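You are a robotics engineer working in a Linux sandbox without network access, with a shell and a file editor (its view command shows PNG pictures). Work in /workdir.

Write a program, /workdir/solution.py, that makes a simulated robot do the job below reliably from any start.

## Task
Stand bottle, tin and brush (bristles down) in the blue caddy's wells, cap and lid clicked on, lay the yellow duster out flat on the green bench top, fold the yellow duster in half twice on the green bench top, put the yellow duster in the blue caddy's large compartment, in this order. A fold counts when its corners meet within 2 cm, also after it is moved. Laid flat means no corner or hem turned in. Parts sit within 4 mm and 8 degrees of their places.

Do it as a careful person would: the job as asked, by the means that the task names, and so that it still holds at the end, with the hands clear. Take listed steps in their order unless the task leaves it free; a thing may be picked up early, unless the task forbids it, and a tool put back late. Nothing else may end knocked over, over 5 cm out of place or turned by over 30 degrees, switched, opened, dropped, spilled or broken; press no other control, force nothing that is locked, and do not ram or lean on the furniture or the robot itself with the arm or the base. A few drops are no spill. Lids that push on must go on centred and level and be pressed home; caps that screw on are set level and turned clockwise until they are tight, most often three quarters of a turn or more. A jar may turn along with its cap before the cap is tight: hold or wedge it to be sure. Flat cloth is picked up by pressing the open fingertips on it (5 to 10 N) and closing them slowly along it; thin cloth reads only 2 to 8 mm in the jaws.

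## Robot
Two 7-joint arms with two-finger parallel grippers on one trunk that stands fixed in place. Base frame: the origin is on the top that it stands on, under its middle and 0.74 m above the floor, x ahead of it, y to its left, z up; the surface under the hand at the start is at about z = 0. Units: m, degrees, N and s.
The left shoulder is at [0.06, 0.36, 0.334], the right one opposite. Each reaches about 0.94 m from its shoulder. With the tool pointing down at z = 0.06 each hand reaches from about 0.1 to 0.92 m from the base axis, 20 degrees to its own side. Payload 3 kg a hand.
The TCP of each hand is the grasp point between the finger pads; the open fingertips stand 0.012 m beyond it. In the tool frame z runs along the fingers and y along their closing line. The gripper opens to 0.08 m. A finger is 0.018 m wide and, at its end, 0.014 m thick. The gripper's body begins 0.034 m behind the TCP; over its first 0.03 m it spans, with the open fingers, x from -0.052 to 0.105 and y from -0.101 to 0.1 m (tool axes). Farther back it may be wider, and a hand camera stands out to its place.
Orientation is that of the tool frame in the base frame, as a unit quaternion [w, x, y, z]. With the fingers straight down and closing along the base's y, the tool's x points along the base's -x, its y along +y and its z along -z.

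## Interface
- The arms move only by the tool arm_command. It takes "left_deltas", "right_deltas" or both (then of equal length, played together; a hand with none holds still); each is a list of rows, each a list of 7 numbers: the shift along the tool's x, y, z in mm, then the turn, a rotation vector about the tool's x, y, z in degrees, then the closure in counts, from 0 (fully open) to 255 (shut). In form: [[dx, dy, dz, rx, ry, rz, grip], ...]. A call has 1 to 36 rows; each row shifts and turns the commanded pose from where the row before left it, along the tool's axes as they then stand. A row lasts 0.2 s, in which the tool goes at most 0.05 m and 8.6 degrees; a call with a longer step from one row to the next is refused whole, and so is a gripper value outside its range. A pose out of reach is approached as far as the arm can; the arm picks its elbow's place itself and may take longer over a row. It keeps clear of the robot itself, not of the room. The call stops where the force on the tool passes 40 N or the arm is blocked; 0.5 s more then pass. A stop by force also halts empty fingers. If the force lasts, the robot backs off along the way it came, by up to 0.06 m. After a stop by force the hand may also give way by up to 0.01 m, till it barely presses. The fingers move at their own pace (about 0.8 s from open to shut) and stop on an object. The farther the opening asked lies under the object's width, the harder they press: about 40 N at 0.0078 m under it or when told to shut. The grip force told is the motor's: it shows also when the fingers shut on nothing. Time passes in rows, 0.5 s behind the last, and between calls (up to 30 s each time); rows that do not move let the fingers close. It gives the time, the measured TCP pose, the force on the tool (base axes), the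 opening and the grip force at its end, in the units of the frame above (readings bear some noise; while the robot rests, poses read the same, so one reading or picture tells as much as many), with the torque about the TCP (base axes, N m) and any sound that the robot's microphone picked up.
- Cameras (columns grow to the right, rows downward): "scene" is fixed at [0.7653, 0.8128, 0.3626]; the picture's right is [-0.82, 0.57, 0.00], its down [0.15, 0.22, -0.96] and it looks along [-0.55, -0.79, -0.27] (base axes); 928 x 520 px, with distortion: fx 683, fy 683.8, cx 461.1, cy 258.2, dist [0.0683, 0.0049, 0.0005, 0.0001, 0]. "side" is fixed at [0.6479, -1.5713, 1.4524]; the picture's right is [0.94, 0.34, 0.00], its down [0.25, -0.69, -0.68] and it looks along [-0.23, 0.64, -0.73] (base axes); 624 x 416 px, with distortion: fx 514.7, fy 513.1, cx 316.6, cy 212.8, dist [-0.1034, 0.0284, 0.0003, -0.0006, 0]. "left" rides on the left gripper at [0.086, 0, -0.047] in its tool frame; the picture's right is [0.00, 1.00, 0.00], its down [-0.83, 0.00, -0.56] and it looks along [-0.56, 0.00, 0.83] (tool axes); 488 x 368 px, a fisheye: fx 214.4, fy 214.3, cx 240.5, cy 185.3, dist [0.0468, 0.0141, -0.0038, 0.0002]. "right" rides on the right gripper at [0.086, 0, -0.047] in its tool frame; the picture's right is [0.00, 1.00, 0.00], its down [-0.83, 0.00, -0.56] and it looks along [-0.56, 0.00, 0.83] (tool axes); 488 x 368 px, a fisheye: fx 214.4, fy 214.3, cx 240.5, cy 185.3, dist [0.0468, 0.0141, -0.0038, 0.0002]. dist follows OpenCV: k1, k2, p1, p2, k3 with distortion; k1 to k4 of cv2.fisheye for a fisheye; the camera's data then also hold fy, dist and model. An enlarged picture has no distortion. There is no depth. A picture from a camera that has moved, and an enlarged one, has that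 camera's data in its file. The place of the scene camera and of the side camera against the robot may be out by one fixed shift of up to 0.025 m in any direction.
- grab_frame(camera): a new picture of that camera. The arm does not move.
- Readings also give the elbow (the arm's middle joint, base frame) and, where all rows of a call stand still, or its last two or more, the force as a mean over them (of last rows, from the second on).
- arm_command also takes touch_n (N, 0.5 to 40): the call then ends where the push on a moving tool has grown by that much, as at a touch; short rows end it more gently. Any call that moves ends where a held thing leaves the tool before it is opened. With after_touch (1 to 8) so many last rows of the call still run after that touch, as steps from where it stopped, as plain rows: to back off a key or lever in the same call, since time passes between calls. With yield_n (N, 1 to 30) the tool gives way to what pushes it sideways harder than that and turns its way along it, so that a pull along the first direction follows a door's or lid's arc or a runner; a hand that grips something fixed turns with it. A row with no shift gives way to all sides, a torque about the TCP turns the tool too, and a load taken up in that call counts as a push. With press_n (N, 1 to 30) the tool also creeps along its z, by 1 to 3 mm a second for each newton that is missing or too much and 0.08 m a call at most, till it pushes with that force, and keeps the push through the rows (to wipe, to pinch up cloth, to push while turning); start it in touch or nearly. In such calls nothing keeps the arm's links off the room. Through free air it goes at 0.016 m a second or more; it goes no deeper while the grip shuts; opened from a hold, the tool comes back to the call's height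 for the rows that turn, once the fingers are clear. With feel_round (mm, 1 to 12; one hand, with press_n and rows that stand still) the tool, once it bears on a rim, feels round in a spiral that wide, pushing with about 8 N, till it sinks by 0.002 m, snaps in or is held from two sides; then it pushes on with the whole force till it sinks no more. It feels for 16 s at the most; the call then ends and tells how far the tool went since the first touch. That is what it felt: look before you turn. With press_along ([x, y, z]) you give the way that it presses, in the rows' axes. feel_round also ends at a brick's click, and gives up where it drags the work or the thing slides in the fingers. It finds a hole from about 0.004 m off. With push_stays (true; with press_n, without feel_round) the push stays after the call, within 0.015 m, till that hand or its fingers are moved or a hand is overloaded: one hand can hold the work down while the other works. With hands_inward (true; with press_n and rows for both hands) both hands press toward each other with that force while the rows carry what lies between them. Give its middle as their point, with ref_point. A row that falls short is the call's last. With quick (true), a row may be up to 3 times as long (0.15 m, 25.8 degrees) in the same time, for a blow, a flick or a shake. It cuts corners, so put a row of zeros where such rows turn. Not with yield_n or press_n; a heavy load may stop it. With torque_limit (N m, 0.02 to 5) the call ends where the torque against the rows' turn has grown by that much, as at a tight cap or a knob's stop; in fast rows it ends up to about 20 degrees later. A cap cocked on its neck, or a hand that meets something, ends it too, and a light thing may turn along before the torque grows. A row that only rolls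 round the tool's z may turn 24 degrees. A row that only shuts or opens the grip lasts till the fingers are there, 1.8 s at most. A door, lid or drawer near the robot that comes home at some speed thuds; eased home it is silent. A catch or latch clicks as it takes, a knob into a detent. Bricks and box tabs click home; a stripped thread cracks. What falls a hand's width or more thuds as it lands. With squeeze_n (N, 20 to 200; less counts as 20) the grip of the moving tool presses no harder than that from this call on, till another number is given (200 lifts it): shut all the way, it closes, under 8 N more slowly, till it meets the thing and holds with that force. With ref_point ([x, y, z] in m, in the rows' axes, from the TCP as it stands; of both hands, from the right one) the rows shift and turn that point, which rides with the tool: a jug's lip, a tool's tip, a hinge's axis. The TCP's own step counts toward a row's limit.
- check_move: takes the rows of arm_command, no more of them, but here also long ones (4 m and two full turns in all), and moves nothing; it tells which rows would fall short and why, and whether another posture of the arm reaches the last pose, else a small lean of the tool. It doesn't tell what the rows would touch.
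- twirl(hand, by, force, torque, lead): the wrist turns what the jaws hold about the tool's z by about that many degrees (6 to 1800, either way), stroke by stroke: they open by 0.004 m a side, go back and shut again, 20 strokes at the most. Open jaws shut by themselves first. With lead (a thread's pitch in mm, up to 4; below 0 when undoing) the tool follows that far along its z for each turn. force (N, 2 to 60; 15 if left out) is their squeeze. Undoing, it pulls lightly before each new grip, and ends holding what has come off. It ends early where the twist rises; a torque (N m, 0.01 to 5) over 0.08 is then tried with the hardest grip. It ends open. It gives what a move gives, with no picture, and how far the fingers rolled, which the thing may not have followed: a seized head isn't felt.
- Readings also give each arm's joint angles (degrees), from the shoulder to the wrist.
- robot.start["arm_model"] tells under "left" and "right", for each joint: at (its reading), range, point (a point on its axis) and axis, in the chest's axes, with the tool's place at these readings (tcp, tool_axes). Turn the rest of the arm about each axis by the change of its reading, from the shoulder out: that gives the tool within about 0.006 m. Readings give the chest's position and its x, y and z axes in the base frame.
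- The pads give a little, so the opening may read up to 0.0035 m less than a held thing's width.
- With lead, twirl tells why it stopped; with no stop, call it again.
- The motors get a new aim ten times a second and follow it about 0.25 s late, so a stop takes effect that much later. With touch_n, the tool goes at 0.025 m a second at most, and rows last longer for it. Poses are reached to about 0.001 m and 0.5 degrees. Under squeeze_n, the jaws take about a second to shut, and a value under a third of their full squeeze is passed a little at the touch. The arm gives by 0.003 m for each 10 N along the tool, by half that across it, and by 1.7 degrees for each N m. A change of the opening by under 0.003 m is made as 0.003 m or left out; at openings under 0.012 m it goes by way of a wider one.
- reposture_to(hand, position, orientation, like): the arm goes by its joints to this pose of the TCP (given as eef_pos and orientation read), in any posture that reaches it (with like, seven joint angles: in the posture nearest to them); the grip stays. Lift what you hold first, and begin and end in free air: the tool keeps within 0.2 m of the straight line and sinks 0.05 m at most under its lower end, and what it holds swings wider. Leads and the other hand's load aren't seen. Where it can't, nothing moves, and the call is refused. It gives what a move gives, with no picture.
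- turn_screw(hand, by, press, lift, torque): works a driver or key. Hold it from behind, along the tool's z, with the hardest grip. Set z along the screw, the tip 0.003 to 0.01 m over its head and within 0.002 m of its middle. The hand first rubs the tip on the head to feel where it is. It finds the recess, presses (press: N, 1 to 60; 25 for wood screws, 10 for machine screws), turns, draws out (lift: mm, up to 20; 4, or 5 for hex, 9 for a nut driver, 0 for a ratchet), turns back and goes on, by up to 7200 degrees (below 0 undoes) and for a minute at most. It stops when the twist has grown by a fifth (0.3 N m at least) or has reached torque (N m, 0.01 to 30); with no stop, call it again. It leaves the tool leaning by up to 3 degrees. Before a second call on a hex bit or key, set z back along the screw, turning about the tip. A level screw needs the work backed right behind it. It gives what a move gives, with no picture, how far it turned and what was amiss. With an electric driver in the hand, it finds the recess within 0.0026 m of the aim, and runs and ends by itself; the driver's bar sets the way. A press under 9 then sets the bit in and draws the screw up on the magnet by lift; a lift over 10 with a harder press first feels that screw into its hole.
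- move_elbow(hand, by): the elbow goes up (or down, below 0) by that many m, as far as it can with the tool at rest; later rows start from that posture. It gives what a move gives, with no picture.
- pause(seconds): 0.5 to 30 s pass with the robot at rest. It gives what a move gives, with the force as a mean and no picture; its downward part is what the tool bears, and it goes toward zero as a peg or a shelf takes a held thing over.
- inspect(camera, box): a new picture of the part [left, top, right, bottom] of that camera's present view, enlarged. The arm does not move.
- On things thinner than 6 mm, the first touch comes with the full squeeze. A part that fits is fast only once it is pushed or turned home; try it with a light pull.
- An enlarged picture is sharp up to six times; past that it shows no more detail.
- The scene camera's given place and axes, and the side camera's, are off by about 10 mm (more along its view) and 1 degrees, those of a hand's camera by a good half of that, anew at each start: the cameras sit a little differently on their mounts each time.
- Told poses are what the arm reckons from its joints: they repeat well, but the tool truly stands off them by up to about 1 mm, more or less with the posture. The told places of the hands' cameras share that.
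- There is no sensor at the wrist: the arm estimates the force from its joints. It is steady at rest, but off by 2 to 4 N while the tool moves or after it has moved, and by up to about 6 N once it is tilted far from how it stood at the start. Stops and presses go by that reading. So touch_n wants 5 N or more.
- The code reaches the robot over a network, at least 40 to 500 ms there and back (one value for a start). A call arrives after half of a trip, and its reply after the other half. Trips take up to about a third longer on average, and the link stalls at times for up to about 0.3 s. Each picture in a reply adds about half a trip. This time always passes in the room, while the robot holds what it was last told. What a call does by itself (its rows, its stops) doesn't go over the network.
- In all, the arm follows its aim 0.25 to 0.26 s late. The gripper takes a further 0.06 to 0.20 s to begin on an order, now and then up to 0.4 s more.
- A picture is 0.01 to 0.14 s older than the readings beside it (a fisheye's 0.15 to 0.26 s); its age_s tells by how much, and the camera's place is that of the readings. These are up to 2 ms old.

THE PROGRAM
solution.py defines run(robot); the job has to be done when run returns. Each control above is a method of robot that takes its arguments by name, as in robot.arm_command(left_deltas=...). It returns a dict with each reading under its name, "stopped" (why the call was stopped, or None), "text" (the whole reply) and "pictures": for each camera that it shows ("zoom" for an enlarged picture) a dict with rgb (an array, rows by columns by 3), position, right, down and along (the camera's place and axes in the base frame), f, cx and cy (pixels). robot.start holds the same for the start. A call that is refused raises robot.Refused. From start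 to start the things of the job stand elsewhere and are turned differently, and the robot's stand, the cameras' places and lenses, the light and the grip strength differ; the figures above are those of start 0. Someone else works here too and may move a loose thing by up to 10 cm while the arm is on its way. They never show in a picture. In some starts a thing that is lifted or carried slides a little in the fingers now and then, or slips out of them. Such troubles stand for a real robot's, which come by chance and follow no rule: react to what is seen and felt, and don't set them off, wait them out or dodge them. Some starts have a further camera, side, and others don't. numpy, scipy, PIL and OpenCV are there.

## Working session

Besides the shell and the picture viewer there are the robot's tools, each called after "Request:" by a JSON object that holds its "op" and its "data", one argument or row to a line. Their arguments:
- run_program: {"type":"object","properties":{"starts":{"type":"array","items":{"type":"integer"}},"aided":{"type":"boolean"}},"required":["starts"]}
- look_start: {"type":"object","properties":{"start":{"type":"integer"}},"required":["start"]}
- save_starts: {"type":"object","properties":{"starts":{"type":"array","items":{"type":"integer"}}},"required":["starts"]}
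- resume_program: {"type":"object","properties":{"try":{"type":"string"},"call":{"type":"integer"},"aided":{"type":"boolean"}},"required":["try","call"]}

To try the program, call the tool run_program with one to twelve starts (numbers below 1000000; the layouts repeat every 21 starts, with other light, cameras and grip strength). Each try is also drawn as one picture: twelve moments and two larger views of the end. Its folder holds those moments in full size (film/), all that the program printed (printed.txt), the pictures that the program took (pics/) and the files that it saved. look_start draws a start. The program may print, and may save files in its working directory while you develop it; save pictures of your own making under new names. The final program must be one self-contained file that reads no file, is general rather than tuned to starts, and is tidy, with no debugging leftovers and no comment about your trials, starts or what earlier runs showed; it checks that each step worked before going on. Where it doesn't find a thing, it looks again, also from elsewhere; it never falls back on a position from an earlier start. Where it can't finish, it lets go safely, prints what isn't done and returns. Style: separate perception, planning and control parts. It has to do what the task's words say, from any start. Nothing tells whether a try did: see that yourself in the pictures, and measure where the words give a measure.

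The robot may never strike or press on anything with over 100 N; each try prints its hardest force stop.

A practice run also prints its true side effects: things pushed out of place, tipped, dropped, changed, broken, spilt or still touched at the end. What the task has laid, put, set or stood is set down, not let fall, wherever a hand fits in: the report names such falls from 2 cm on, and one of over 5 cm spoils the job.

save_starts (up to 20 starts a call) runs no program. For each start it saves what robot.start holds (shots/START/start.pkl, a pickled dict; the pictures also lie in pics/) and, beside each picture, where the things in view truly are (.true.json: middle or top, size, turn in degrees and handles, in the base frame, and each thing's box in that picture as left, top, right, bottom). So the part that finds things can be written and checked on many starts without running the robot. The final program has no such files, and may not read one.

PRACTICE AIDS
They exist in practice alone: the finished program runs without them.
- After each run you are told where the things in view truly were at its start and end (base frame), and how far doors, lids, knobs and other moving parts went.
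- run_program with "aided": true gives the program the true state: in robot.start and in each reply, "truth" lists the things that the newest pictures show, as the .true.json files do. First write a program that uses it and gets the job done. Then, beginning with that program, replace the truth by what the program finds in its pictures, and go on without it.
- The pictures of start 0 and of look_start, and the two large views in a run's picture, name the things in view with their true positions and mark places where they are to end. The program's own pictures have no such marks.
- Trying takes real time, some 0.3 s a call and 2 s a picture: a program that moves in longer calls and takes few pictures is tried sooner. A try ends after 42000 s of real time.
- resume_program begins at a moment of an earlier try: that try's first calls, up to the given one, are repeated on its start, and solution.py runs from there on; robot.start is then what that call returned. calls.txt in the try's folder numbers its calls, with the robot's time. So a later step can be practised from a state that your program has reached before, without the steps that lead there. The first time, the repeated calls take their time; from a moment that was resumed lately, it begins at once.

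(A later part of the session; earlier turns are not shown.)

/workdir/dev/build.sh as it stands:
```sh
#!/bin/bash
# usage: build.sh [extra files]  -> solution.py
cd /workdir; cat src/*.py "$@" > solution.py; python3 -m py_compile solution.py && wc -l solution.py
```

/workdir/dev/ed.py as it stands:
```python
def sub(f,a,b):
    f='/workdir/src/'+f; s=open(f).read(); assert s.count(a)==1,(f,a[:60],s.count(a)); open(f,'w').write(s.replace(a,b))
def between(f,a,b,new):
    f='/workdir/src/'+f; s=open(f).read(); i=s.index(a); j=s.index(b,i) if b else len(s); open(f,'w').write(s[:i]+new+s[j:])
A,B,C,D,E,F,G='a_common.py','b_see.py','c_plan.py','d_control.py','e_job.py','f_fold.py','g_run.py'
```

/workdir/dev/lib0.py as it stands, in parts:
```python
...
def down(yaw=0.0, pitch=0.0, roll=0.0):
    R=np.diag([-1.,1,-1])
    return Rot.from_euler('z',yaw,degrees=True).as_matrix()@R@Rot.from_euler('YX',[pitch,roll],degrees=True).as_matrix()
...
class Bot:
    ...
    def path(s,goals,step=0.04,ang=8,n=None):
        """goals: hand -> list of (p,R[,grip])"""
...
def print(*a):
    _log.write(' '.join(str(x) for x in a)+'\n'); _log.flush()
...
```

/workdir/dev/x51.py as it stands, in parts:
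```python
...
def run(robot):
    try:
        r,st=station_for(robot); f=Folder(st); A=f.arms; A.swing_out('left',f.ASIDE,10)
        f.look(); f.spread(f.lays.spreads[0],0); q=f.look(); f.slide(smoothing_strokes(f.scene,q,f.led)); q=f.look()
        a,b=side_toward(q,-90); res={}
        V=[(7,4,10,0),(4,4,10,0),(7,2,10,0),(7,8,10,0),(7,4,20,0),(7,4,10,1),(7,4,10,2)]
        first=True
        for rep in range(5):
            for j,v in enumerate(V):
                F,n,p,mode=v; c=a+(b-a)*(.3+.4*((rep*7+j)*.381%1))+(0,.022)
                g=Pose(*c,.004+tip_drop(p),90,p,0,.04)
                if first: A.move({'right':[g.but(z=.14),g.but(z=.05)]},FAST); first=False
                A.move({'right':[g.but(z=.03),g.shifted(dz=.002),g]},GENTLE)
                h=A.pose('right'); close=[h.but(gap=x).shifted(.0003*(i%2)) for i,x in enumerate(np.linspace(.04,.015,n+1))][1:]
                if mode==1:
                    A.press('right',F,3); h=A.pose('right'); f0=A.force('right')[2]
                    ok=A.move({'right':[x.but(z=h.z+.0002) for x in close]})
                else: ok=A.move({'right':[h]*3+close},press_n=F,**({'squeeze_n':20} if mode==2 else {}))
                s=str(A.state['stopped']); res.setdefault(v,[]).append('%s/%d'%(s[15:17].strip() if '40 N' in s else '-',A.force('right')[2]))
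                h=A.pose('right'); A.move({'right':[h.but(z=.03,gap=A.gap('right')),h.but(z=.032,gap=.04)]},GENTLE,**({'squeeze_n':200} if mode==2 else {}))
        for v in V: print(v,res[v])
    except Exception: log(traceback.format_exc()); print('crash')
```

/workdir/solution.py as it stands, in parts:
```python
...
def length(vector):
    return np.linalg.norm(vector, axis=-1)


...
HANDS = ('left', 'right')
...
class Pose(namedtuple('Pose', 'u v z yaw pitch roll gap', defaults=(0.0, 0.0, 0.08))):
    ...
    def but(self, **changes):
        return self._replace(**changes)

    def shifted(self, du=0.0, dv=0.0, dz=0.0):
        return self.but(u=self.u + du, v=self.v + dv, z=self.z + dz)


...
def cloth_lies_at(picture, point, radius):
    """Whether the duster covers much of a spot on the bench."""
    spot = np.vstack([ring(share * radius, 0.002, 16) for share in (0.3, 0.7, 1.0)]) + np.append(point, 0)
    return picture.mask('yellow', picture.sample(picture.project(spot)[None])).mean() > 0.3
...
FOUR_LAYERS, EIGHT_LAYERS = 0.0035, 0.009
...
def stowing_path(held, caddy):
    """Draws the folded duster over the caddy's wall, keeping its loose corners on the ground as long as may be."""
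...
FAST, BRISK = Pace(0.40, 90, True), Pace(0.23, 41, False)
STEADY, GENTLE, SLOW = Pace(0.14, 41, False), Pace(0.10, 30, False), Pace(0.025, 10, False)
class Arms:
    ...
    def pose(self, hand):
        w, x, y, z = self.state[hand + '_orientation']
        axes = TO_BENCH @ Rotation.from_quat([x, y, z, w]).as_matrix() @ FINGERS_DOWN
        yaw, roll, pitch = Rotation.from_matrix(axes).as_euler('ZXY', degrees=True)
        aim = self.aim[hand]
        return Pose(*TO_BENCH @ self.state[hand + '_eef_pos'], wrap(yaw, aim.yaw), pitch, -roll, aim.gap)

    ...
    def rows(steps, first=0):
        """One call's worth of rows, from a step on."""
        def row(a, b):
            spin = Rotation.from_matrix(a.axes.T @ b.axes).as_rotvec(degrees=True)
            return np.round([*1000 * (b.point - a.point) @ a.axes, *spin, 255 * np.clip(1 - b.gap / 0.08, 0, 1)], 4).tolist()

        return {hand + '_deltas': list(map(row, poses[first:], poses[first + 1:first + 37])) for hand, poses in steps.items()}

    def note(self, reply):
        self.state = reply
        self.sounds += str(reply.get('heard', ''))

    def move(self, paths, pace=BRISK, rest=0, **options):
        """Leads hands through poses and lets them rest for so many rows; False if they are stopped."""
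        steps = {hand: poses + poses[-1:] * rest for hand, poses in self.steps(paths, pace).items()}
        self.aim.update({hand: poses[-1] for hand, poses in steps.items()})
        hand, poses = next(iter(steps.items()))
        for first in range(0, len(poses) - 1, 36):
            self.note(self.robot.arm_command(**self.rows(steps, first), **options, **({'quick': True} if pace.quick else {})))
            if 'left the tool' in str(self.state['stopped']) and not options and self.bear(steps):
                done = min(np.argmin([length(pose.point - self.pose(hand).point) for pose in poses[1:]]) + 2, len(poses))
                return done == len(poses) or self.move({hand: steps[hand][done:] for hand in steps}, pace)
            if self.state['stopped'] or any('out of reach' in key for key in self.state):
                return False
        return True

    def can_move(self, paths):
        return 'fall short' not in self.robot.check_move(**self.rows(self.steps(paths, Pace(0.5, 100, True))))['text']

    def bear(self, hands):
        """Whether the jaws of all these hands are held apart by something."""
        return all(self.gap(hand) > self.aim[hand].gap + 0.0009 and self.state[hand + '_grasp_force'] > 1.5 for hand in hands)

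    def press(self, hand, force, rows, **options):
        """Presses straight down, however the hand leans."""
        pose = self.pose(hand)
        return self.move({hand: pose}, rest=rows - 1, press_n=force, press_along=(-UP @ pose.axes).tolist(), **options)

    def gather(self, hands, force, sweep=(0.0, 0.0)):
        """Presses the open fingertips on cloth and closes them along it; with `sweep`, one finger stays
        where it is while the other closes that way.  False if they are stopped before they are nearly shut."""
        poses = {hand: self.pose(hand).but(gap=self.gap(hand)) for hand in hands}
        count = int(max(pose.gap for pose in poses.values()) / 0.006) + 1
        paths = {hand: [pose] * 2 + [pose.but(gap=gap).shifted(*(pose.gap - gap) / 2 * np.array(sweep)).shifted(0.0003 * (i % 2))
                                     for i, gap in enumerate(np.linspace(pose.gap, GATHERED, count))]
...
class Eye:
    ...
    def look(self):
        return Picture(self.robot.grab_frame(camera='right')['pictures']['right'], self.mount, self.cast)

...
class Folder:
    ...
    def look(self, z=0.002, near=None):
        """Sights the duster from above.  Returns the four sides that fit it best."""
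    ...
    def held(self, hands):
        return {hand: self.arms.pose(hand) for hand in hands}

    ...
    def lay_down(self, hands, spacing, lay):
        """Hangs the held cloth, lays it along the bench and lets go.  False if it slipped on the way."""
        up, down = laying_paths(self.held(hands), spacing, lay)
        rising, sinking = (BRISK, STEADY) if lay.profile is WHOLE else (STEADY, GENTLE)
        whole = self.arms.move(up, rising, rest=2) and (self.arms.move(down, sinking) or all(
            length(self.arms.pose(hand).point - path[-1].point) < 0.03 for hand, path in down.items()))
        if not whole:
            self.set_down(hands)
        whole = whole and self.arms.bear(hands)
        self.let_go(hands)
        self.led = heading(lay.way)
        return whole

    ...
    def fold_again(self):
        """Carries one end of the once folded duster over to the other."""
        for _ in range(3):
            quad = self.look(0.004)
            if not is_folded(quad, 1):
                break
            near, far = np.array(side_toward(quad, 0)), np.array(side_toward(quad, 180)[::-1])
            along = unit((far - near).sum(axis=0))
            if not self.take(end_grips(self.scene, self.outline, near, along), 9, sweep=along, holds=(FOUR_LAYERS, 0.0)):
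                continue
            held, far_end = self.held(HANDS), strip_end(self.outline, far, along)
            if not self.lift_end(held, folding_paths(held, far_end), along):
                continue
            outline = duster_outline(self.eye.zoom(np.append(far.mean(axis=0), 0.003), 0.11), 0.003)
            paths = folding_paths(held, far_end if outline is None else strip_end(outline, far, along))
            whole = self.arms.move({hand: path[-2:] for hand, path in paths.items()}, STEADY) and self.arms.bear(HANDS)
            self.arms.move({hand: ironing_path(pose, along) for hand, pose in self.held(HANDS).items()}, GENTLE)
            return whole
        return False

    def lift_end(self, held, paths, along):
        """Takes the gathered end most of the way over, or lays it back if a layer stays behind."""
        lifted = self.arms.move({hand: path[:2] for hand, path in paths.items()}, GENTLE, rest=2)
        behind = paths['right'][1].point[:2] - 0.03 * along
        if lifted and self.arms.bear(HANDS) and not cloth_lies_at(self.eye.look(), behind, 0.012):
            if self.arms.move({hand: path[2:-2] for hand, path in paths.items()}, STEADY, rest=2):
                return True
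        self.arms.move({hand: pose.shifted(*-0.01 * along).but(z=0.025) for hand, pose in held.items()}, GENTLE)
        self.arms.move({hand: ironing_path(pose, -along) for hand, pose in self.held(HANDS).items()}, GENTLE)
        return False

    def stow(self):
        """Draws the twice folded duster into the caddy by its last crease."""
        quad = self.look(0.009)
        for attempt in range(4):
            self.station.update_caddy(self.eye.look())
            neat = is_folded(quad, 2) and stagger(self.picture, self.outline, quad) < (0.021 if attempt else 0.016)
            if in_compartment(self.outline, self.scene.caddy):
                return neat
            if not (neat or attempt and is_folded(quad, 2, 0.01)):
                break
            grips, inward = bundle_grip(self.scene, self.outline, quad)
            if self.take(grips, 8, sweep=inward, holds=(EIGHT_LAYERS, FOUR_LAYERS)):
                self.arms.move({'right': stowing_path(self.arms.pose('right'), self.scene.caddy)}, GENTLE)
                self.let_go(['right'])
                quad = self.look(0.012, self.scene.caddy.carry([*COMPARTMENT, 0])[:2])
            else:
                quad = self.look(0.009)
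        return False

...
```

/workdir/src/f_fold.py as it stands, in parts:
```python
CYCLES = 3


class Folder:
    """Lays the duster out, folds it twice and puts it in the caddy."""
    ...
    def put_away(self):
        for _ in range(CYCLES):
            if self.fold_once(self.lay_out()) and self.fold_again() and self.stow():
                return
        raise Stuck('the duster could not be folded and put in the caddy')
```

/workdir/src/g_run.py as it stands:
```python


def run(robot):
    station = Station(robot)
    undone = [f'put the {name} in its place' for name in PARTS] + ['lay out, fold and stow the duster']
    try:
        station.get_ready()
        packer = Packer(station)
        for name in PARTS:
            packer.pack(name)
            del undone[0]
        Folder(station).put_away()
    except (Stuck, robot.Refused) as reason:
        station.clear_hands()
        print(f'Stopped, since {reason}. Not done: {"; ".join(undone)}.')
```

```bash
cd /workdir; cat > dev/e104.py <<'E'
from ed import *
between(D,"    def move(self","    def can_move",'''    def move(self, paths, pace=BRISK, rest=0, **options):
        """Leads hands through poses and lets them rest for so many rows; False if they are stopped."""
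        steps = {hand: poses + poses[-1:] * rest for hand, poses in self.steps(paths, pace).items()}
        self.aim.update({hand: poses[-1] for hand, poses in steps.items()})
        for first in range(0, max(map(len, steps.values())) - 1, 36):
            self.note(self.robot.arm_command(**self.rows(steps, first), **options, **({'quick': True} if pace.quick else {})))
            if self.state['stopped'] or any('out of reach' in key for key in self.state):
                return False
        return True

    def carry(self, paths, pace, rest=0):
        """Leads hands that hold cloth through poses.  Cloth that settles in the jaws is reported as lost,
        so they go on where they still bear on it.  False if it is gone or they are stopped."""
        steps = {hand: poses[1:] for hand, poses in self.steps(paths, pace).items()}
        while not self.move({hand: [pose.but(gap=self.aim[hand].gap) for pose in steps[hand]] for hand in steps}, pace, rest):
            if 'left the tool' not in str(self.state['stopped']) or not self.keep_hold(steps):
                return False
            done = max(np.argmin([length(pose.point - self.pose(hand).point) for pose in steps[hand]]) for hand in steps) + 1
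            steps = {hand: poses[done:] for hand, poses in steps.items()}
            if not all(steps.values()):
                break
        return self.keep_hold(steps)

    def keep_hold(self, hands):
        """Tightens light grips that have gone slack.  False if a hand has nothing left in it."""
        for gap in (FOUR_LAYERS, 0.0):
            slack = {hand: self.pose(hand).but(gap=gap) for hand in hands if not self.bear([hand]) and self.aim[hand].gap > gap}
            if slack:
                self.move(slack)
        return self.bear(hands)

''')
sub(D,"""        return all(self.gap(hand) > self.aim[hand].gap + 0.0009 and self.state[hand + '_grasp_force'] > 1.5 for hand in hands)
""","""        return all(self.gap(hand) > 0.0009 and self.state[hand + '_grasp_force']
                   > (1.5 if self.gap(hand) > self.aim[hand].gap + 0.0009 else 8) for hand in hands)
""")
sub(F,"""        whole = self.arms.move(up, rising, rest=2) and (self.arms.move(down, sinking) or all(
            length(self.arms.pose(hand).point - path[-1].point) < 0.03 for hand, path in down.items()))
""","""        whole = self.arms.carry(up, rising, rest=2) and (self.arms.carry(down, sinking) or all(
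            length(self.arms.pose(hand).point - path[-1].point) < 0.03 for hand, path in down.items()))
""")
sub(F,"whole = self.arms.move({hand: path[-2:] for hand, path in paths.items()}, STEADY) and self.arms.bear(HANDS)",
      "whole = self.arms.carry({hand: path[-2:] for hand, path in paths.items()}, STEADY)")
sub(F,"""        lifted = self.arms.move({hand: path[:2] for hand, path in paths.items()}, GENTLE, rest=2)
""","""        lifted = self.arms.carry({hand: path[:2] for hand, path in paths.items()}, GENTLE, rest=2)
""")
sub(F,"""        if lifted and self.arms.bear(HANDS) and not cloth_lies_at(self.eye.look(), behind, 0.012):
            if self.arms.move({hand: path[2:-2] for hand, path in paths.items()}, STEADY, rest=2):
                return True
        self.arms.move({hand: pose.shifted(*-0.01 * along).but(z=0.025) for hand, pose in held.items()}, GENTLE)
""","""        if lifted and not cloth_lies_at(self.eye.look(), behind, 0.012):
            if self.arms.carry({hand: path[2:-2] for hand, path in paths.items()}, STEADY, rest=2):
                return True
        self.arms.carry({hand: pose.shifted(*-0.01 * along).but(z=0.025) for hand, pose in held.items()}, GENTLE)
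""")
sub(F,"self.arms.move({'right': stowing_path(","self.arms.carry({'right': stowing_path(")
E
cd dev; python3 e104.py; cd ..; bash dev/build.sh; python3 -m pyflakes solution.py 2>/dev/null | head
```

```text
1877 solution.py
```

```bash
cd /workdir; cat > dev/e105.py <<'E'
from ed import *
sub(F,"CYCLES = 3\n\n\n","")
sub(F,"range(CYCLES)","range(5)")
sub(G,"except (Stuck, robot.Refused) as reason:","except Exception as reason:")
E
cd dev; python3 e105.py; cd ..; head -5 src/f_fold.py; tail -5 src/e_job.py | cat -A | cut -c1-60; head -3 src/g_run.py | cat -A; bash dev/build.sh; cp solution.py my/clean_104.py
```

```text
class Folder:
    """Lays the duster out, folds it twice and puts it in the caddy."""
    ASIDE = Pose(0.10, 0.54, 0.22, -35)

    def __init__(self, station):
        place = self.scene.parts[name]$
        return abs(place.up[2]) > 0.99 and length($
            middle_of_part(name, place) - middle_of_part(nam
$
$
$
$
def run(robot):$
1874 solution.py
```

Request:
{"op": "run_program", "data": {
  "starts": [61,62,63,64,65,66,67,68,69,70,71,72]
}}

```text
start 61: the program ran to its end; ended at 259 s after 386 calls; force stops 0; side effects: none; picture: runs/104_start61/film.png
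truly, at the start (base frame, m): spray bottle middle [0.027, 0.173, 0.051], turned 129.0 degrees; polish tin middle [0.115, 0.199, 0.025], turned 129.0 degrees; grille brush middle [0.228, 0.291, 0.025], turned 129.0 degrees; teal cap middle [0.079, 0.124, 0.02], turned 129.0 degrees; red lid middle [0.177, 0.25, 0.014], turned 129.0 degrees; yellow duster middle [0.354, -0.015, 0.019], its own corners [[0.332, -0.123, 0.001], [0.287, -0.022, 0.001], [0.302, -0.011, 0.013], [0.46, -0.025, 0.001]], 25% lying open; green bench top top [0.247, -0.177, 0.0], turned 135.0 degrees; blue caddy's large compartment top [0.636, -0.24, 0.004], turned 135.0 degrees; blue caddy middle [0.608, -0.269, 0.013], turned 135.0 degrees
truly, at the end (base frame, m): spray bottle middle [0.121, -0.02, 0.043], turned 176.0 degrees; polish tin middle [0.094, 0.222, 0.025], turned 129.0 degrees; grille brush middle [0.228, 0.291, 0.025], turned 129.0 degrees; teal cap middle [0.078, 0.097, 0.02], turned 126.0 degrees; red lid middle [0.177, 0.25, 0.014], turned 129.0 degrees; yellow duster middle [0.354, -0.015, 0.019], its own corners [[0.332, -0.123, 0.001], [0.287, -0.022, 0.001], [0.302, -0.011, 0.013], [0.46, -0.025, 0.001]], 25% lying open; green bench top top [0.247, -0.177, 0.0], turned 135.0 degrees; blue caddy's large compartment top [0.636, -0.24, 0.004], turned 135.0 degrees; care kit board middle [0.138, 0.218, 0.004], turned 129.0 degrees
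Stopped, since the bottle could not be put in its place. Not done: put the bottle in its place; put the tin in its place; put the brush in its place; put the cap in its place; put the lid in its place; lay out, fold and stow the duster.

start 62: the program ran to its end; ended at 318 s after 214 calls; force stops 0; side effects: none; picture: runs/104_start62/film.png
truly, at the start (base frame, m): spray bottle middle [0.026, 0.184, 0.051], turned 130.0 degrees; polish tin middle [0.113, 0.212, 0.025], turned 130.0 degrees; grille brush middle [0.225, 0.305, 0.025], turned 130.0 degrees; teal cap middle [0.079, 0.136, 0.02], turned 130.0 degrees; red lid middle [0.174, 0.263, 0.014], turned 130.0 degrees; yellow duster middle [0.354, -0.015, 0.019], its own corners [[0.332, -0.123, 0.001], [0.287, -0.022, 0.001], [0.302, -0.011, 0.013], [0.46, -0.025, 0.001]], 25% lying open; green bench top top [0.248, -0.177, 0.0], turned 135.0 degrees; blue caddy's large compartment top [0.636, -0.24, 0.004], turned 135.0 degrees; blue caddy middle [0.608, -0.269, 0.013], turned 135.0 degrees
truly, at the end (base frame, m): spray bottle middle [0.593, -0.395, 0.047], turned 130.0 degrees; polish tin middle [0.549, -0.351, 0.021], turned 2.0 degrees; grille brush middle [0.495, -0.3, 0.021], turned -44.0 degrees; teal cap middle [0.593, -0.395, 0.084], turned 131.0 degrees; red lid middle [0.549, -0.351, 0.037], turned 7.0 degrees; yellow duster middle [0.64, -0.251, 0.008], its own corners [[0.547, -0.239, 0.018], [0.54, -0.232, 0.011], [0.541, -0.229, 0.007], [0.544, -0.233, 0.005]], 27% lying open; green bench top top [0.248, -0.177, 0.0], turned 135.0 degrees; blue caddy's large compartment top [0.64, -0.24, 0.004], turned 135.0 degrees; blue caddy middle [0.612, -0.269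, 0.013], turned 135.0 degrees; care kit board middle [0.136, 0.231, 0.004], turned 130.0 degrees

start 63: the program ran to its end; ended at 308 s after 196 calls; force stops 0; side effects: none; picture: runs/104_start63/film.png
truly, at the start (base frame, m): spray bottle middle [0.041, 0.16, 0.051], turned 134.0 degrees; polish tin middle [0.127, 0.194, 0.025], turned 134.0 degrees; grille brush middle [0.231, 0.296, 0.025], turned 134.0 degrees; teal cap middle [0.098, 0.116, 0.02], turned 134.0 degrees; red lid middle [0.184, 0.25, 0.014], turned 134.0 degrees; yellow duster middle [0.354, -0.015, 0.019], its own corners [[0.332, -0.123, 0.001], [0.287, -0.022, 0.001], [0.302, -0.011, 0.013], [0.46, -0.025, 0.001]], 25% lying open; green bench top top [0.248, -0.177, 0.0], turned 135.0 degrees; blue caddy's large compartment top [0.636, -0.24, 0.004], turned 135.0 degrees; blue caddy middle [0.608, -0.269, 0.013], turned 135.0 degrees
truly, at the end (base frame, m): spray bottle middle [0.589, -0.395, 0.047], turned 135.0 degrees; polish tin middle [0.544, -0.35, 0.021], turned 6.0 degrees; grille brush middle [0.49, -0.297, 0.021], turned -45.0 degrees; teal cap middle [0.589, -0.395, 0.084], turned 135.0 degrees; red lid middle [0.544, -0.35, 0.037], turned 11.0 degrees; yellow duster middle [0.632, -0.249, 0.008], its own corners [[0.54, -0.24, 0.018], [0.534, -0.234, 0.019], [0.533, -0.23, 0.008], [0.537, -0.232, 0.005]], 26% lying open; green bench top top [0.248, -0.177, 0.0], turned 135.0 degrees; blue caddy's large compartment top [0.637, -0.241, 0.004], turned 135.0 degrees; blue caddy middle [0.608, -0.269, 0.013], turned 135.0 degrees; care kit board middle [0.148, 0.215, 0.004], turned 134.0 degrees

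start 64: the program ran to its end; ended at 300 s after 223 calls; force stops 0; side effects: none; picture: runs/104_start64/film.png
truly, at the start (base frame, m): spray bottle middle [0.016, 0.139, 0.051], turned 134.0 degrees; polish tin middle [0.102, 0.173, 0.025], turned 134.0 degrees; grille brush middle [0.207, 0.274, 0.025], turned 134.0 degrees; teal cap middle [0.073, 0.095, 0.02], turned 134.0 degrees; red lid middle [0.16, 0.228, 0.014], turned 134.0 degrees; yellow duster middle [0.354, -0.015, 0.019], its own corners [[0.332, -0.123, 0.001], [0.287, -0.022, 0.001], [0.302, -0.011, 0.013], [0.46, -0.025, 0.001]], 25% lying open; green bench top top [0.248, -0.177, 0.0], turned 135.0 degrees; blue caddy's large compartment top [0.636, -0.24, 0.004], turned 135.0 degrees; blue caddy middle [0.608, -0.269, 0.013], turned 135.0 degrees
truly, at the end (base frame, m): spray bottle middle [0.589, -0.394, 0.047], turned 123.0 degrees; polish tin middle [0.544, -0.35, 0.021], turned 3.0 degrees; grille brush middle [0.493, -0.297, 0.021], turned -44.0 degrees; teal cap middle [0.589, -0.394, 0.084], turned 131.0 degrees; red lid middle [0.544, -0.35, 0.037], turned 6.0 degrees; yellow duster middle [0.638, -0.245, 0.008], its own corners [[0.544, -0.225, 0.015], [0.542, -0.217, 0.009], [0.539, -0.217, 0.007], [0.542, -0.221, 0.005]], 27% lying open; green bench top top [0.248, -0.177, 0.0], turned 135.0 degrees; blue caddy's large compartment top [0.637, -0.24, 0.004], turned 135.0 degrees; blue caddy middle [0.609, -0.269, 0.013], turned 135.0 degrees; care kit board middle [0.124, 0.194, 0.004], turned 134.0 degrees

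start 65: the program ran to its end; ended at 338 s after 277 calls; force stops 0; side effects: none; picture: runs/104_start65/film.png
truly, at the start (base frame, m): spray bottle middle [0.033, 0.173, 0.051], turned 128.0 degrees; polish tin middle [0.122, 0.198, 0.025], turned 128.0 degrees; grille brush middle [0.236, 0.289, 0.025], turned 128.0 degrees; teal cap middle [0.085, 0.124, 0.02], turned 128.0 degrees; red lid middle [0.184, 0.248, 0.014], turned 128.0 degrees; yellow duster middle [0.354, -0.015, 0.019], its own corners [[0.332, -0.123, 0.001], [0.287, -0.022, 0.001], [0.302, -0.011, 0.013], [0.46, -0.025, 0.001]], 25% lying open; green bench top top [0.248, -0.177, 0.0], turned 135.0 degrees; blue caddy's large compartment top [0.636, -0.24, 0.004], turned 135.0 degrees; blue caddy middle [0.608, -0.269, 0.013], turned 135.0 degrees
truly, at the end (base frame, m): spray bottle middle [0.59, -0.393, 0.047], turned 145.0 degrees; polish tin middle [0.545, -0.348, 0.021], turned 11.0 degrees; grille brush middle [0.493, -0.296, 0.021], turned -45.0 degrees; teal cap middle [0.59, -0.393, 0.084], turned 128.0 degrees; red lid middle [0.545, -0.348, 0.037], turned 6.0 degrees; yellow duster middle [0.635, -0.25, 0.008], its own corners [[0.543, -0.239, 0.02], [0.538, -0.233, 0.019], [0.536, -0.23, 0.008], [0.538, -0.232, 0.006]], 27% lying open; green bench top top [0.248, -0.177, 0.0], turned 135.0 degrees; blue caddy's large compartment top [0.638, -0.24, 0.004], turned 135.0 degrees; blue caddy middle [0.61, -0.268, 0.013], turned 135.0 degrees; care kit board middle [0.145, 0.217, 0.004], turned 128.0 degrees

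start 66: the program ran to its end; ended at 312 s after 221 calls; force stops 0; side effects: none; picture: runs/104_start66/film.png
truly, at the start (base frame, m): spray bottle middle [0.015, 0.152, 0.051], turned 131.0 degrees; polish tin middle [0.102, 0.181, 0.025], turned 131.0 degrees; grille brush middle [0.212, 0.277, 0.025], turned 131.0 degrees; teal cap middle [0.069, 0.105, 0.02], turned 131.0 degrees; red lid middle [0.162, 0.234, 0.014], turned 131.0 degrees; yellow duster middle [0.354, -0.015, 0.019], its own corners [[0.332, -0.123, 0.001], [0.287, -0.022, 0.001], [0.302, -0.011, 0.013], [0.46, -0.025, 0.001]], 25% lying open; green bench top top [0.248, -0.177, 0.0], turned 135.0 degrees; blue caddy's large compartment top [0.636, -0.24, 0.004], turned 135.0 degrees; blue caddy middle [0.608, -0.269, 0.013], turned 135.0 degrees
truly, at the end (base frame, m): spray bottle middle [0.588, -0.394, 0.047], turned 131.0 degrees; polish tin middle [0.546, -0.351, 0.021], turned 1.0 degrees; grille brush middle [0.492, -0.297, 0.021], turned 135.0 degrees; teal cap middle [0.588, -0.394, 0.084], turned 131.0 degrees; red lid middle [0.546, -0.351, 0.037], turned 6.0 degrees; yellow duster middle [0.638, -0.247, 0.008], its own corners [[0.545, -0.235, 0.016], [0.54, -0.226, 0.02], [0.539, -0.22, 0.007], [0.542, -0.224, 0.005]], 27% lying open; green bench top top [0.248, -0.177, 0.0], turned 135.0 degrees; blue caddy's large compartment top [0.637, -0.24, 0.004], turned 135.0 degrees; blue caddy middle [0.609, -0.269, 0.013], turned 135.0 degrees; care kit board middle [0.125, 0.201, 0.004], turned 131.0 degrees

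start 67: the program ran to its end; ended at 276 s after 189 calls; force stops 0; side effects: none; picture: runs/104_start67/film.png
truly, at the start (base frame, m): spray bottle middle [0.025, 0.18, 0.051], turned 133.0 degrees; polish tin middle [0.111, 0.212, 0.025], turned 133.0 degrees; grille brush middle [0.218, 0.311, 0.025], turned 133.0 degrees; teal cap middle [0.081, 0.135, 0.02], turned 133.0 degrees; red lid middle [0.17, 0.267, 0.014], turned 133.0 degrees; yellow duster middle [0.354, -0.015, 0.019], its own corners [[0.332, -0.123, 0.001], [0.287, -0.022, 0.001], [0.302, -0.011, 0.013], [0.46, -0.025, 0.001]], 25% lying open; green bench top top [0.248, -0.177, 0.0], turned 135.0 degrees; blue caddy's large compartment top [0.636, -0.24, 0.004], turned 135.0 degrees; blue caddy middle [0.608, -0.269, 0.013], turned 135.0 degrees
truly, at the end (base frame, m): spray bottle middle [0.591, -0.389, 0.047], turned 134.0 degrees; polish tin middle [0.546, -0.345, 0.021], turned 3.0 degrees; grille brush middle [0.493, -0.292, 0.021], turned -45.0 degrees; teal cap middle [0.591, -0.389, 0.084], turned 133.0 degrees; red lid middle [0.546, -0.345, 0.037], turned 8.0 degrees; yellow duster middle [0.64, -0.238, 0.008], its own corners [[0.547, -0.216, 0.018], [0.544, -0.212, 0.02], [0.543, -0.208, 0.008], [0.545, -0.21, 0.006]], 27% lying open; green bench top top [0.248, -0.177, 0.0], turned 135.0 degrees; blue caddy's large compartment top [0.638, -0.235, 0.004], turned 135.0 degrees; blue caddy middle [0.61, -0.264, 0.013], turned 135.0 degrees; care kit board middle [0.133, 0.233, 0.004], turned 133.0 degrees

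start 68: the program ran to its end; ended at 325 s after 194 calls; force stops 0; side effects: none; picture: runs/104_start68/film.png
truly, at the start (base frame, m): spray bottle middle [0.027, 0.168, 0.051], turned 130.0 degrees; polish tin middle [0.115, 0.195, 0.025], turned 130.0 degrees; grille brush middle [0.227, 0.289, 0.025], turned 130.0 degrees; teal cap middle [0.08, 0.12, 0.02], turned 130.0 degrees; red lid middle [0.176, 0.246, 0.014], turned 130.0 degrees; yellow duster middle [0.354, -0.015, 0.019], its own corners [[0.332, -0.123, 0.001], [0.287, -0.022, 0.001], [0.302, -0.011, 0.013], [0.46, -0.025, 0.001]], 25% lying open; green bench top top [0.248, -0.177, 0.0], turned 135.0 degrees; blue caddy's large compartment top [0.636, -0.24, 0.004], turned 135.0 degrees; blue caddy middle [0.608, -0.269, 0.013], turned 135.0 degrees
truly, at the end (base frame, m): spray bottle middle [0.587, -0.395, 0.047], turned 130.0 degrees; polish tin middle [0.542, -0.351, 0.021], turned 1.0 degrees; grille brush middle [0.49, -0.299, 0.021], turned -45.0 degrees; teal cap middle [0.587, -0.395, 0.084], turned 129.0 degrees; red lid middle [0.542, -0.351, 0.037], turned 6.0 degrees; yellow duster middle [0.636, -0.251, 0.007], its own corners [[0.548, -0.238, 0.02], [0.538, -0.226, 0.013], [0.536, -0.23, 0.008], [0.54, -0.232, 0.006]], 27% lying open; green bench top top [0.248, -0.177, 0.0], turned 135.0 degrees; blue caddy's large compartment top [0.636, -0.241, 0.004], turned 135.0 degrees; blue caddy middle [0.607, -0.27, 0.013], turned 135.0 degrees; care kit board middle [0.138, 0.215, 0.004], turned 130.0 degrees

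start 69: the program ran to its end; ended at 370 s after 254 calls; force stops 0; side effects: none; picture: runs/104_start69/film.png
truly, at the start (base frame, m): spray bottle middle [0.029, 0.164, 0.051], turned 136.0 degrees; polish tin middle [0.114, 0.201, 0.025], turned 136.0 degrees; grille brush middle [0.216, 0.305, 0.025], turned 136.0 degrees; teal cap middle [0.087, 0.122, 0.02], turned 136.0 degrees; red lid middle [0.17, 0.258, 0.014], turned 136.0 degrees; yellow duster middle [0.354, -0.015, 0.019], its own corners [[0.332, -0.123, 0.001], [0.287, -0.022, 0.001], [0.302, -0.011, 0.013], [0.46, -0.025, 0.001]], 25% lying open; green bench top top [0.248, -0.177, 0.0], turned 135.0 degrees; blue caddy's large compartment top [0.636, -0.24, 0.004], turned 135.0 degrees; blue caddy middle [0.608, -0.269, 0.013], turned 135.0 degrees
truly, at the end (base frame, m): spray bottle middle [0.587, -0.394, 0.047], turned 135.0 degrees; polish tin middle [0.543, -0.35, 0.021], turned -44.0 degrees; grille brush middle [0.49, -0.298, 0.021], turned -45.0 degrees; teal cap middle [0.587, -0.394, 0.084], turned 136.0 degrees; red lid middle [0.543, -0.35, 0.037], turned -8.0 degrees; yellow duster middle [0.64, -0.248, 0.008], its own corners [[0.555, -0.222, 0.01], [0.54, -0.224, 0.009], [0.541, -0.225, 0.006], [0.547, -0.234, 0.005]], 27% lying open; green bench top top [0.248, -0.177, 0.0], turned 135.0 degrees; blue caddy's large compartment top [0.636, -0.241, 0.004], turned 135.0 degrees; blue caddy middle [0.608, -0.269, 0.013], turned 135.0 degrees; care kit board middle [0.135, 0.222, 0.004], turned 136.0 degrees

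start 70: the program ran to its end; ended at 563 s after 478 calls; force stops 2, the hardest at 40 N; side effects: none; picture: runs/104_start70/film.png
truly, at the start (base frame, m): spray bottle middle [0.016, 0.148, 0.051], turned 136.0 degrees; polish tin middle [0.1, 0.184, 0.025], turned 136.0 degrees; grille brush middle [0.203, 0.288, 0.025], turned 136.0 degrees; teal cap middle [0.074, 0.106, 0.02], turned 136.0 degrees; red lid middle [0.156, 0.241, 0.014], turned 136.0 degrees; yellow duster middle [0.354, -0.015, 0.019], its own corners [[0.332, -0.123, 0.001], [0.287, -0.022, 0.001], [0.302, -0.011, 0.013], [0.46, -0.025, 0.001]], 25% lying open; green bench top top [0.247, -0.177, 0.0], turned 135.0 degrees; blue caddy's large compartment top [0.636, -0.24, 0.004], turned 135.0 degrees; blue caddy middle [0.608, -0.269, 0.013], turned 135.0 degrees; side rail middle [0.476, -0.167, -0.172], turned -45.0 degrees
truly, at the end (base frame, m): spray bottle middle [0.588, -0.393, 0.047], turned 127.0 degrees; polish tin middle [0.543, -0.35, 0.021], turned 13.0 degrees; grille brush middle [0.491, -0.298, 0.021], turned -45.0 degrees; teal cap middle [0.588, -0.393, 0.084], turned -9.0 degrees; red lid middle [0.543, -0.35, 0.037], turned -18.0 degrees; yellow duster middle [0.634, -0.25, 0.008], its own corners [[0.541, -0.238, 0.017], [0.535, -0.229, 0.017], [0.534, -0.228, 0.008], [0.537, -0.229, 0.006]], 27% lying open; green bench top top [0.247, -0.177, 0.0], turned 135.0 degrees; blue caddy's large compartment top [0.637, -0.24, 0.004], turned 135.0 degrees; blue caddy middle [0.608, -0.269, 0.013], turned 135.0 degrees; care kit board middle [0.121, 0.206, 0.004], turned 136.0 degrees
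truly, parts that move: brown postal box inner wall turns from 90 (shut) to 0 (open) degrees: 0 at the start, 0 to 0 on the way, 0 at the end

start 71: the program ran to its end; ended at 323 s after 193 calls; force stops 0; side effects: none; picture: runs/104_start71/film.png
truly, at the start (base frame, m): spray bottle middle [0.05, 0.149, 0.051], turned 134.0 degrees; polish tin middle [0.136, 0.182, 0.025], turned 134.0 degrees; grille brush middle [0.241, 0.283, 0.025], turned 134.0 degrees; teal cap middle [0.106, 0.105, 0.02], turned 134.0 degrees; red lid middle [0.194, 0.238, 0.014], turned 134.0 degrees; yellow duster middle [0.354, -0.015, 0.019], its own corners [[0.332, -0.123, 0.001], [0.287, -0.022, 0.001], [0.302, -0.011, 0.013], [0.46, -0.025, 0.001]], 25% lying open; green bench top top [0.248, -0.177, 0.0], turned 135.0 degrees; blue caddy's large compartment top [0.636, -0.24, 0.004], turned 135.0 degrees; blue caddy middle [0.608, -0.269, 0.013], turned 135.0 degrees
truly, at the end (base frame, m): spray bottle middle [0.588, -0.394, 0.047], turned 132.0 degrees; polish tin middle [0.543, -0.352, 0.021], turned 7.0 degrees; grille brush middle [0.492, -0.301, 0.021], turned -45.0 degrees; teal cap middle [0.588, -0.394, 0.084], turned 137.0 degrees; red lid middle [0.543, -0.352, 0.037], turned 11.0 degrees; yellow duster middle [0.636, -0.25, 0.008], its own corners [[0.542, -0.235, 0.017], [0.538, -0.231, 0.02], [0.536, -0.227, 0.008], [0.54, -0.229, 0.006]], 26% lying open; green bench top top [0.248, -0.177, 0.0], turned 135.0 degrees; blue caddy's large compartment top [0.636, -0.241, 0.004], turned 135.0 degrees; blue caddy middle [0.608, -0.269, 0.013], turned 135.0 degrees; care kit board middle [0.157, 0.203, 0.004], turned 134.0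 degrees

start 72: the program ran to its end; ended at 308 s after 204 calls; force stops 0; side effects: none; picture: runs/104_start72/film.png
truly, at the start (base frame, m): spray bottle middle [0.017, 0.141, 0.051], turned 139.0 degrees; polish tin middle [0.1, 0.182, 0.025], turned 139.0 degrees; grille brush middle [0.196, 0.292, 0.025], turned 139.0 degrees; teal cap middle [0.077, 0.102, 0.02], turned 139.0 degrees; red lid middle [0.153, 0.242, 0.014], turned 139.0 degrees; yellow duster middle [0.354, -0.015, 0.019], its own corners [[0.332, -0.123, 0.001], [0.287, -0.022, 0.001], [0.302, -0.011, 0.013], [0.46, -0.025, 0.001]], 25% lying open; green bench top top [0.248, -0.177, 0.0], turned 135.0 degrees; blue caddy's large compartment top [0.636, -0.24, 0.004], turned 135.0 degrees; blue caddy middle [0.608, -0.269, 0.013], turned 135.0 degrees
truly, at the end (base frame, m): spray bottle middle [0.587, -0.395, 0.047], turned 135.0 degrees; polish tin middle [0.544, -0.35, 0.021], turned 6.0 degrees; grille brush middle [0.492, -0.298, 0.021], turned -46.0 degrees; teal cap middle [0.587, -0.395, 0.084], turned 138.0 degrees; red lid middle [0.544, -0.35, 0.037], turned 12.0 degrees; yellow duster middle [0.639, -0.256, 0.008], its own corners [[0.545, -0.248, 0.019], [0.54, -0.242, 0.019], [0.538, -0.237, 0.008], [0.541, -0.239, 0.006]], 27% lying open; green bench top top [0.248, -0.177, 0.0], turned 135.0 degrees; blue caddy's large compartment top [0.639, -0.242, 0.004], turned 134.0 degrees; blue caddy middle [0.611, -0.27, 0.013], turned 134.0 degrees; care kit board middle [0.12, 0.205, 0.004], turned 139.0 degrees
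```

```bash
cd /workdir; ls runs/104_start61; cat > dev/ends.py <<'E'
import sys,re,numpy as np
for line in sys.stdin:
    k,c=line.split(' ',1); C=np.array(eval(c))*1000; D=C[:,None]-C[None]
    print(k,'2D %.0f 3D %.0f'%(np.linalg.norm(D[...,:2],axis=2).max(),np.linalg.norm(D,axis=2).max()),'rel',((C-C.mean(0))@np.array([[.7071,.7071,0],[-.7071,.7071,0],[0,0,1]])).T.round().astype(int).tolist())
E
python3 dev/ends.py <<'E'
62 [[0.547, -0.239, 0.018], [0.54, -0.232, 0.011], [0.541, -0.229, 0.007], [0.544, -0.233, 0.005]]
63 [[0.54, -0.24, 0.018], [0.534, -0.234, 0.019], [0.533, -0.23, 0.008], [0.537, -0.232, 0.005]]
64 [[0.544, -0.225, 0.015], [0.542, -0.217, 0.009], [0.539, -0.217, 0.007], [0.542, -0.221, 0.005]]
65 [[0.543, -0.239, 0.02], [0.538, -0.233, 0.019], [0.536, -0.23, 0.008], [0.538, -0.232, 0.006]]
66 [[0.545, -0.235, 0.016], [0.54, -0.226, 0.02], [0.539, -0.22, 0.007], [0.542, -0.224, 0.005]]
67 [[0.547, -0.216, 0.018], [0.544, -0.212, 0.02], [0.543, -0.208, 0.008], [0.545, -0.21, 0.006]]
68 [[0.548, -0.238, 0.02], [0.538, -0.226, 0.013], [0.536, -0.23, 0.008], [0.54, -0.232, 0.006]]
69 [[0.555, -0.222, 0.01], [0.54, -0.224, 0.009], [0.541, -0.225, 0.006], [0.547, -0.234, 0.005]]
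70 [[0.541, -0.238, 0.017], [0.535, -0.229, 0.017], [0.534, -0.228, 0.008], [0.537, -0.229, 0.006]]
71 [[0.542, -0.235, 0.017], [0.538, -0.231, 0.02], [0.536, -0.227, 0.008], [0.54, -0.229, 0.006]]
72 [[0.545, -0.248, 0.019], [0.54, -0.242, 0.019], [0.538, -0.237, 0.008], [0.541, -0.239, 0.006]]
E
cat runs/104_start61/calls.txt | awk '{printf "%s:%s ", $1, substr($4,1,4)}' | cut -c1-3000
```

```text
calls.txt
film
film.png
pics
printed.txt
solution.py
62 2D 12 3D 16 rel [[7, -3, -4, 1], [-1, -1, 2, 1], [8, 1, -3, -5]]
63 2D 12 3D 16 rel [[7, -1, -5, -1], [-1, -1, 1, 2], [6, 6, -4, -8]]
64 2D 9 3D 12 rel [[5, -2, -4, 1], [-2, 2, 0, -1], [6, 0, -2, -4]]
65 2D 11 3D 17 rel [[7, -1, -4, -2], [-1, 0, 1, 1], [7, 6, -5, -7]]
66 2D 16 3D 18 rel [[9, -1, -6, -1], [-4, -1, 3, 2], [4, 8, -5, -7]]
67 2D 9 3D 14 rel [[5, 0, -4, -1], [-2, -1, 1, 1], [5, 7, -5, -7]]
68 2D 16 3D 19 rel [[10, -6, -4, 0], [1, 2, -2, -1], [8, 1, -4, -6]]
69 2D 15 3D 15 rel [[4, -6, -4, 6], [10, -2, -2, -5], [2, 2, -2, -2]]
70 2D 12 3D 15 rel [[8, -3, -4, -1], [-2, 0, 0, 2], [5, 5, -4, -6]]
71 2D 10 3D 14 rel [[5, 0, -5, 0], [-1, -1, 0, 2], [4, 7, -5, -7]]
72 2D 13 3D 17 rel [[7, 0, -5, -2], [-2, -1, 1, 2], [6, 6, -5, -7]]
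1:repo 2:arm_ 3:grab 4:arm_ 5:grab 6:insp 7:arm_ 8:grab 9:insp 10:arm_ 11:grab 12:insp 13:grab 14:insp 15:insp 16:insp 17:insp 18:repo 19:grab 20:insp 21:insp 22:insp 23:insp 24:chec 25:arm_ 26:insp 27:arm_ 28:arm_ 29:chec 30:arm_ 31:arm_ 32:grab 33:insp 34:insp 35:insp 36:insp 37:grab 38:insp 39:insp 40:insp 41:insp 42:insp 43:chec 44:arm_ 45:arm_ 46:arm_ 47:arm_ 48:chec 49:arm_ 50:arm_ 51:arm_ 52:arm_ 53:grab 54:insp 55:insp 56:insp 57:insp 58:insp 59:insp 60:insp 61:insp 62:insp 63:insp 64:insp 65:grab 66:insp 67:insp 68:insp 69:insp 70:insp 71:insp 72:insp 73:insp 74:insp 75:insp 76:insp 77:insp 78:chec 79:chec 80:chec 81:chec 82:arm_ 83:arm_ 84:arm_ 85:arm_ 86:chec 87:chec 88:arm_ 89:arm_ 90:arm_ 91:arm_ 92:grab 93:insp 94:insp 95:insp 96:insp 97:insp 98:insp 99:grab 100:insp 101:insp 102:insp 103:insp 104:insp 105:insp 106:chec 107:arm_ 108:arm_ 109:arm_ 110:arm_ 111:chec 112:arm_ 113:arm_ 114:arm_ 115:arm_ 116:grab 117:insp 118:insp 119:insp 120:insp 121:insp 122:insp 123:insp 124:arm_ 125:grab 126:insp 127:insp 128:insp 129:insp 130:insp 131:insp 132:insp 133:insp 134:chec 135:chec 136:chec 137:chec 138:chec 139:chec 140:chec 141:chec 142:arm_ 143:repo 144:grab 145:insp 146:insp 147:insp 148:insp 149:insp 150:insp 151:chec 152:arm_ 153:insp 154:arm_ 155:arm_ 156:chec 157:chec 158:chec 159:chec 160:chec 161:chec 162:chec 163:chec 164:chec 165:chec 166:arm_ 167:arm_ 168:arm_ 169:arm_ 170:grab 171:insp 172:insp 173:insp 174:insp 175:insp 176:grab 177:insp 178:insp 179:insp 180:insp 181:insp 182:chec 183:arm_ 184:insp 185:arm_ 186:arm_ 187:chec 188:chec 189:chec 190:chec 191:chec 192:chec 193:chec 194:chec 195:chec 196:chec 197:arm_ 198:arm_ 199:arm_ 200:arm_ 201:grab 202:insp 203:insp 204:insp 205:insp 206:insp 207:grab 208:insp 209:insp 210:insp 211:insp 212:insp 213:chec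 214:arm_ 215:insp 216:arm_ 217:arm_ 218:chec 219:chec 220:chec 221:chec 222:chec 223:chec 224:chec 225:chec 226:chec 227:chec 228:arm_ 229:arm_ 230:arm_ 231:arm_ 232:grab 233:insp 234:insp 235:insp 236:insp 237:insp 238:grab 239:insp 240:insp 241:insp 242:insp 243:insp 244:chec 245:arm_ 246:insp 247:arm_ 248:arm_ 249:chec 250:chec 251:chec 252:chec 253:chec 254:chec 255:chec 256:chec 257:chec 258:chec 259:arm_ 260:arm_ 261:arm_ 262:arm_ 263:grab 264:insp 265:insp 266:insp 267:insp 268:insp 269:grab 270:insp 271:insp 272:insp 273:insp 274:insp 275:chec 276:arm_ 277:insp 278:arm_ 279:arm_ 280:chec 281:chec 282:chec 283:chec 284:chec 285:chec 286:chec 287:chec 288:chec 289:chec 290:arm_ 291:arm_ 292:arm_ 293:arm_ 294:grab 295:insp 296:insp 297:insp 298:insp 299:insp 300:grab 301:insp 302:insp 303:insp 304:insp 305:insp 306:chec 307:arm_ 308:insp 309:arm_ 310:arm_ 311:chec 312:chec 313:chec 314:chec 315:chec 316:chec 317:chec 318:chec 319:chec 320:chec 321:arm_ 322:arm_ 323:arm_ 324:arm_ 325:grab 326:insp 327:insp 328:insp 329:insp 330:insp 331:grab 332:insp 333:insp 334:insp 335:insp 336:insp 337:chec 338:arm_ 339:insp 340:arm_ 341:arm_ 342:chec 343:chec 344:chec 345:chec 346
```

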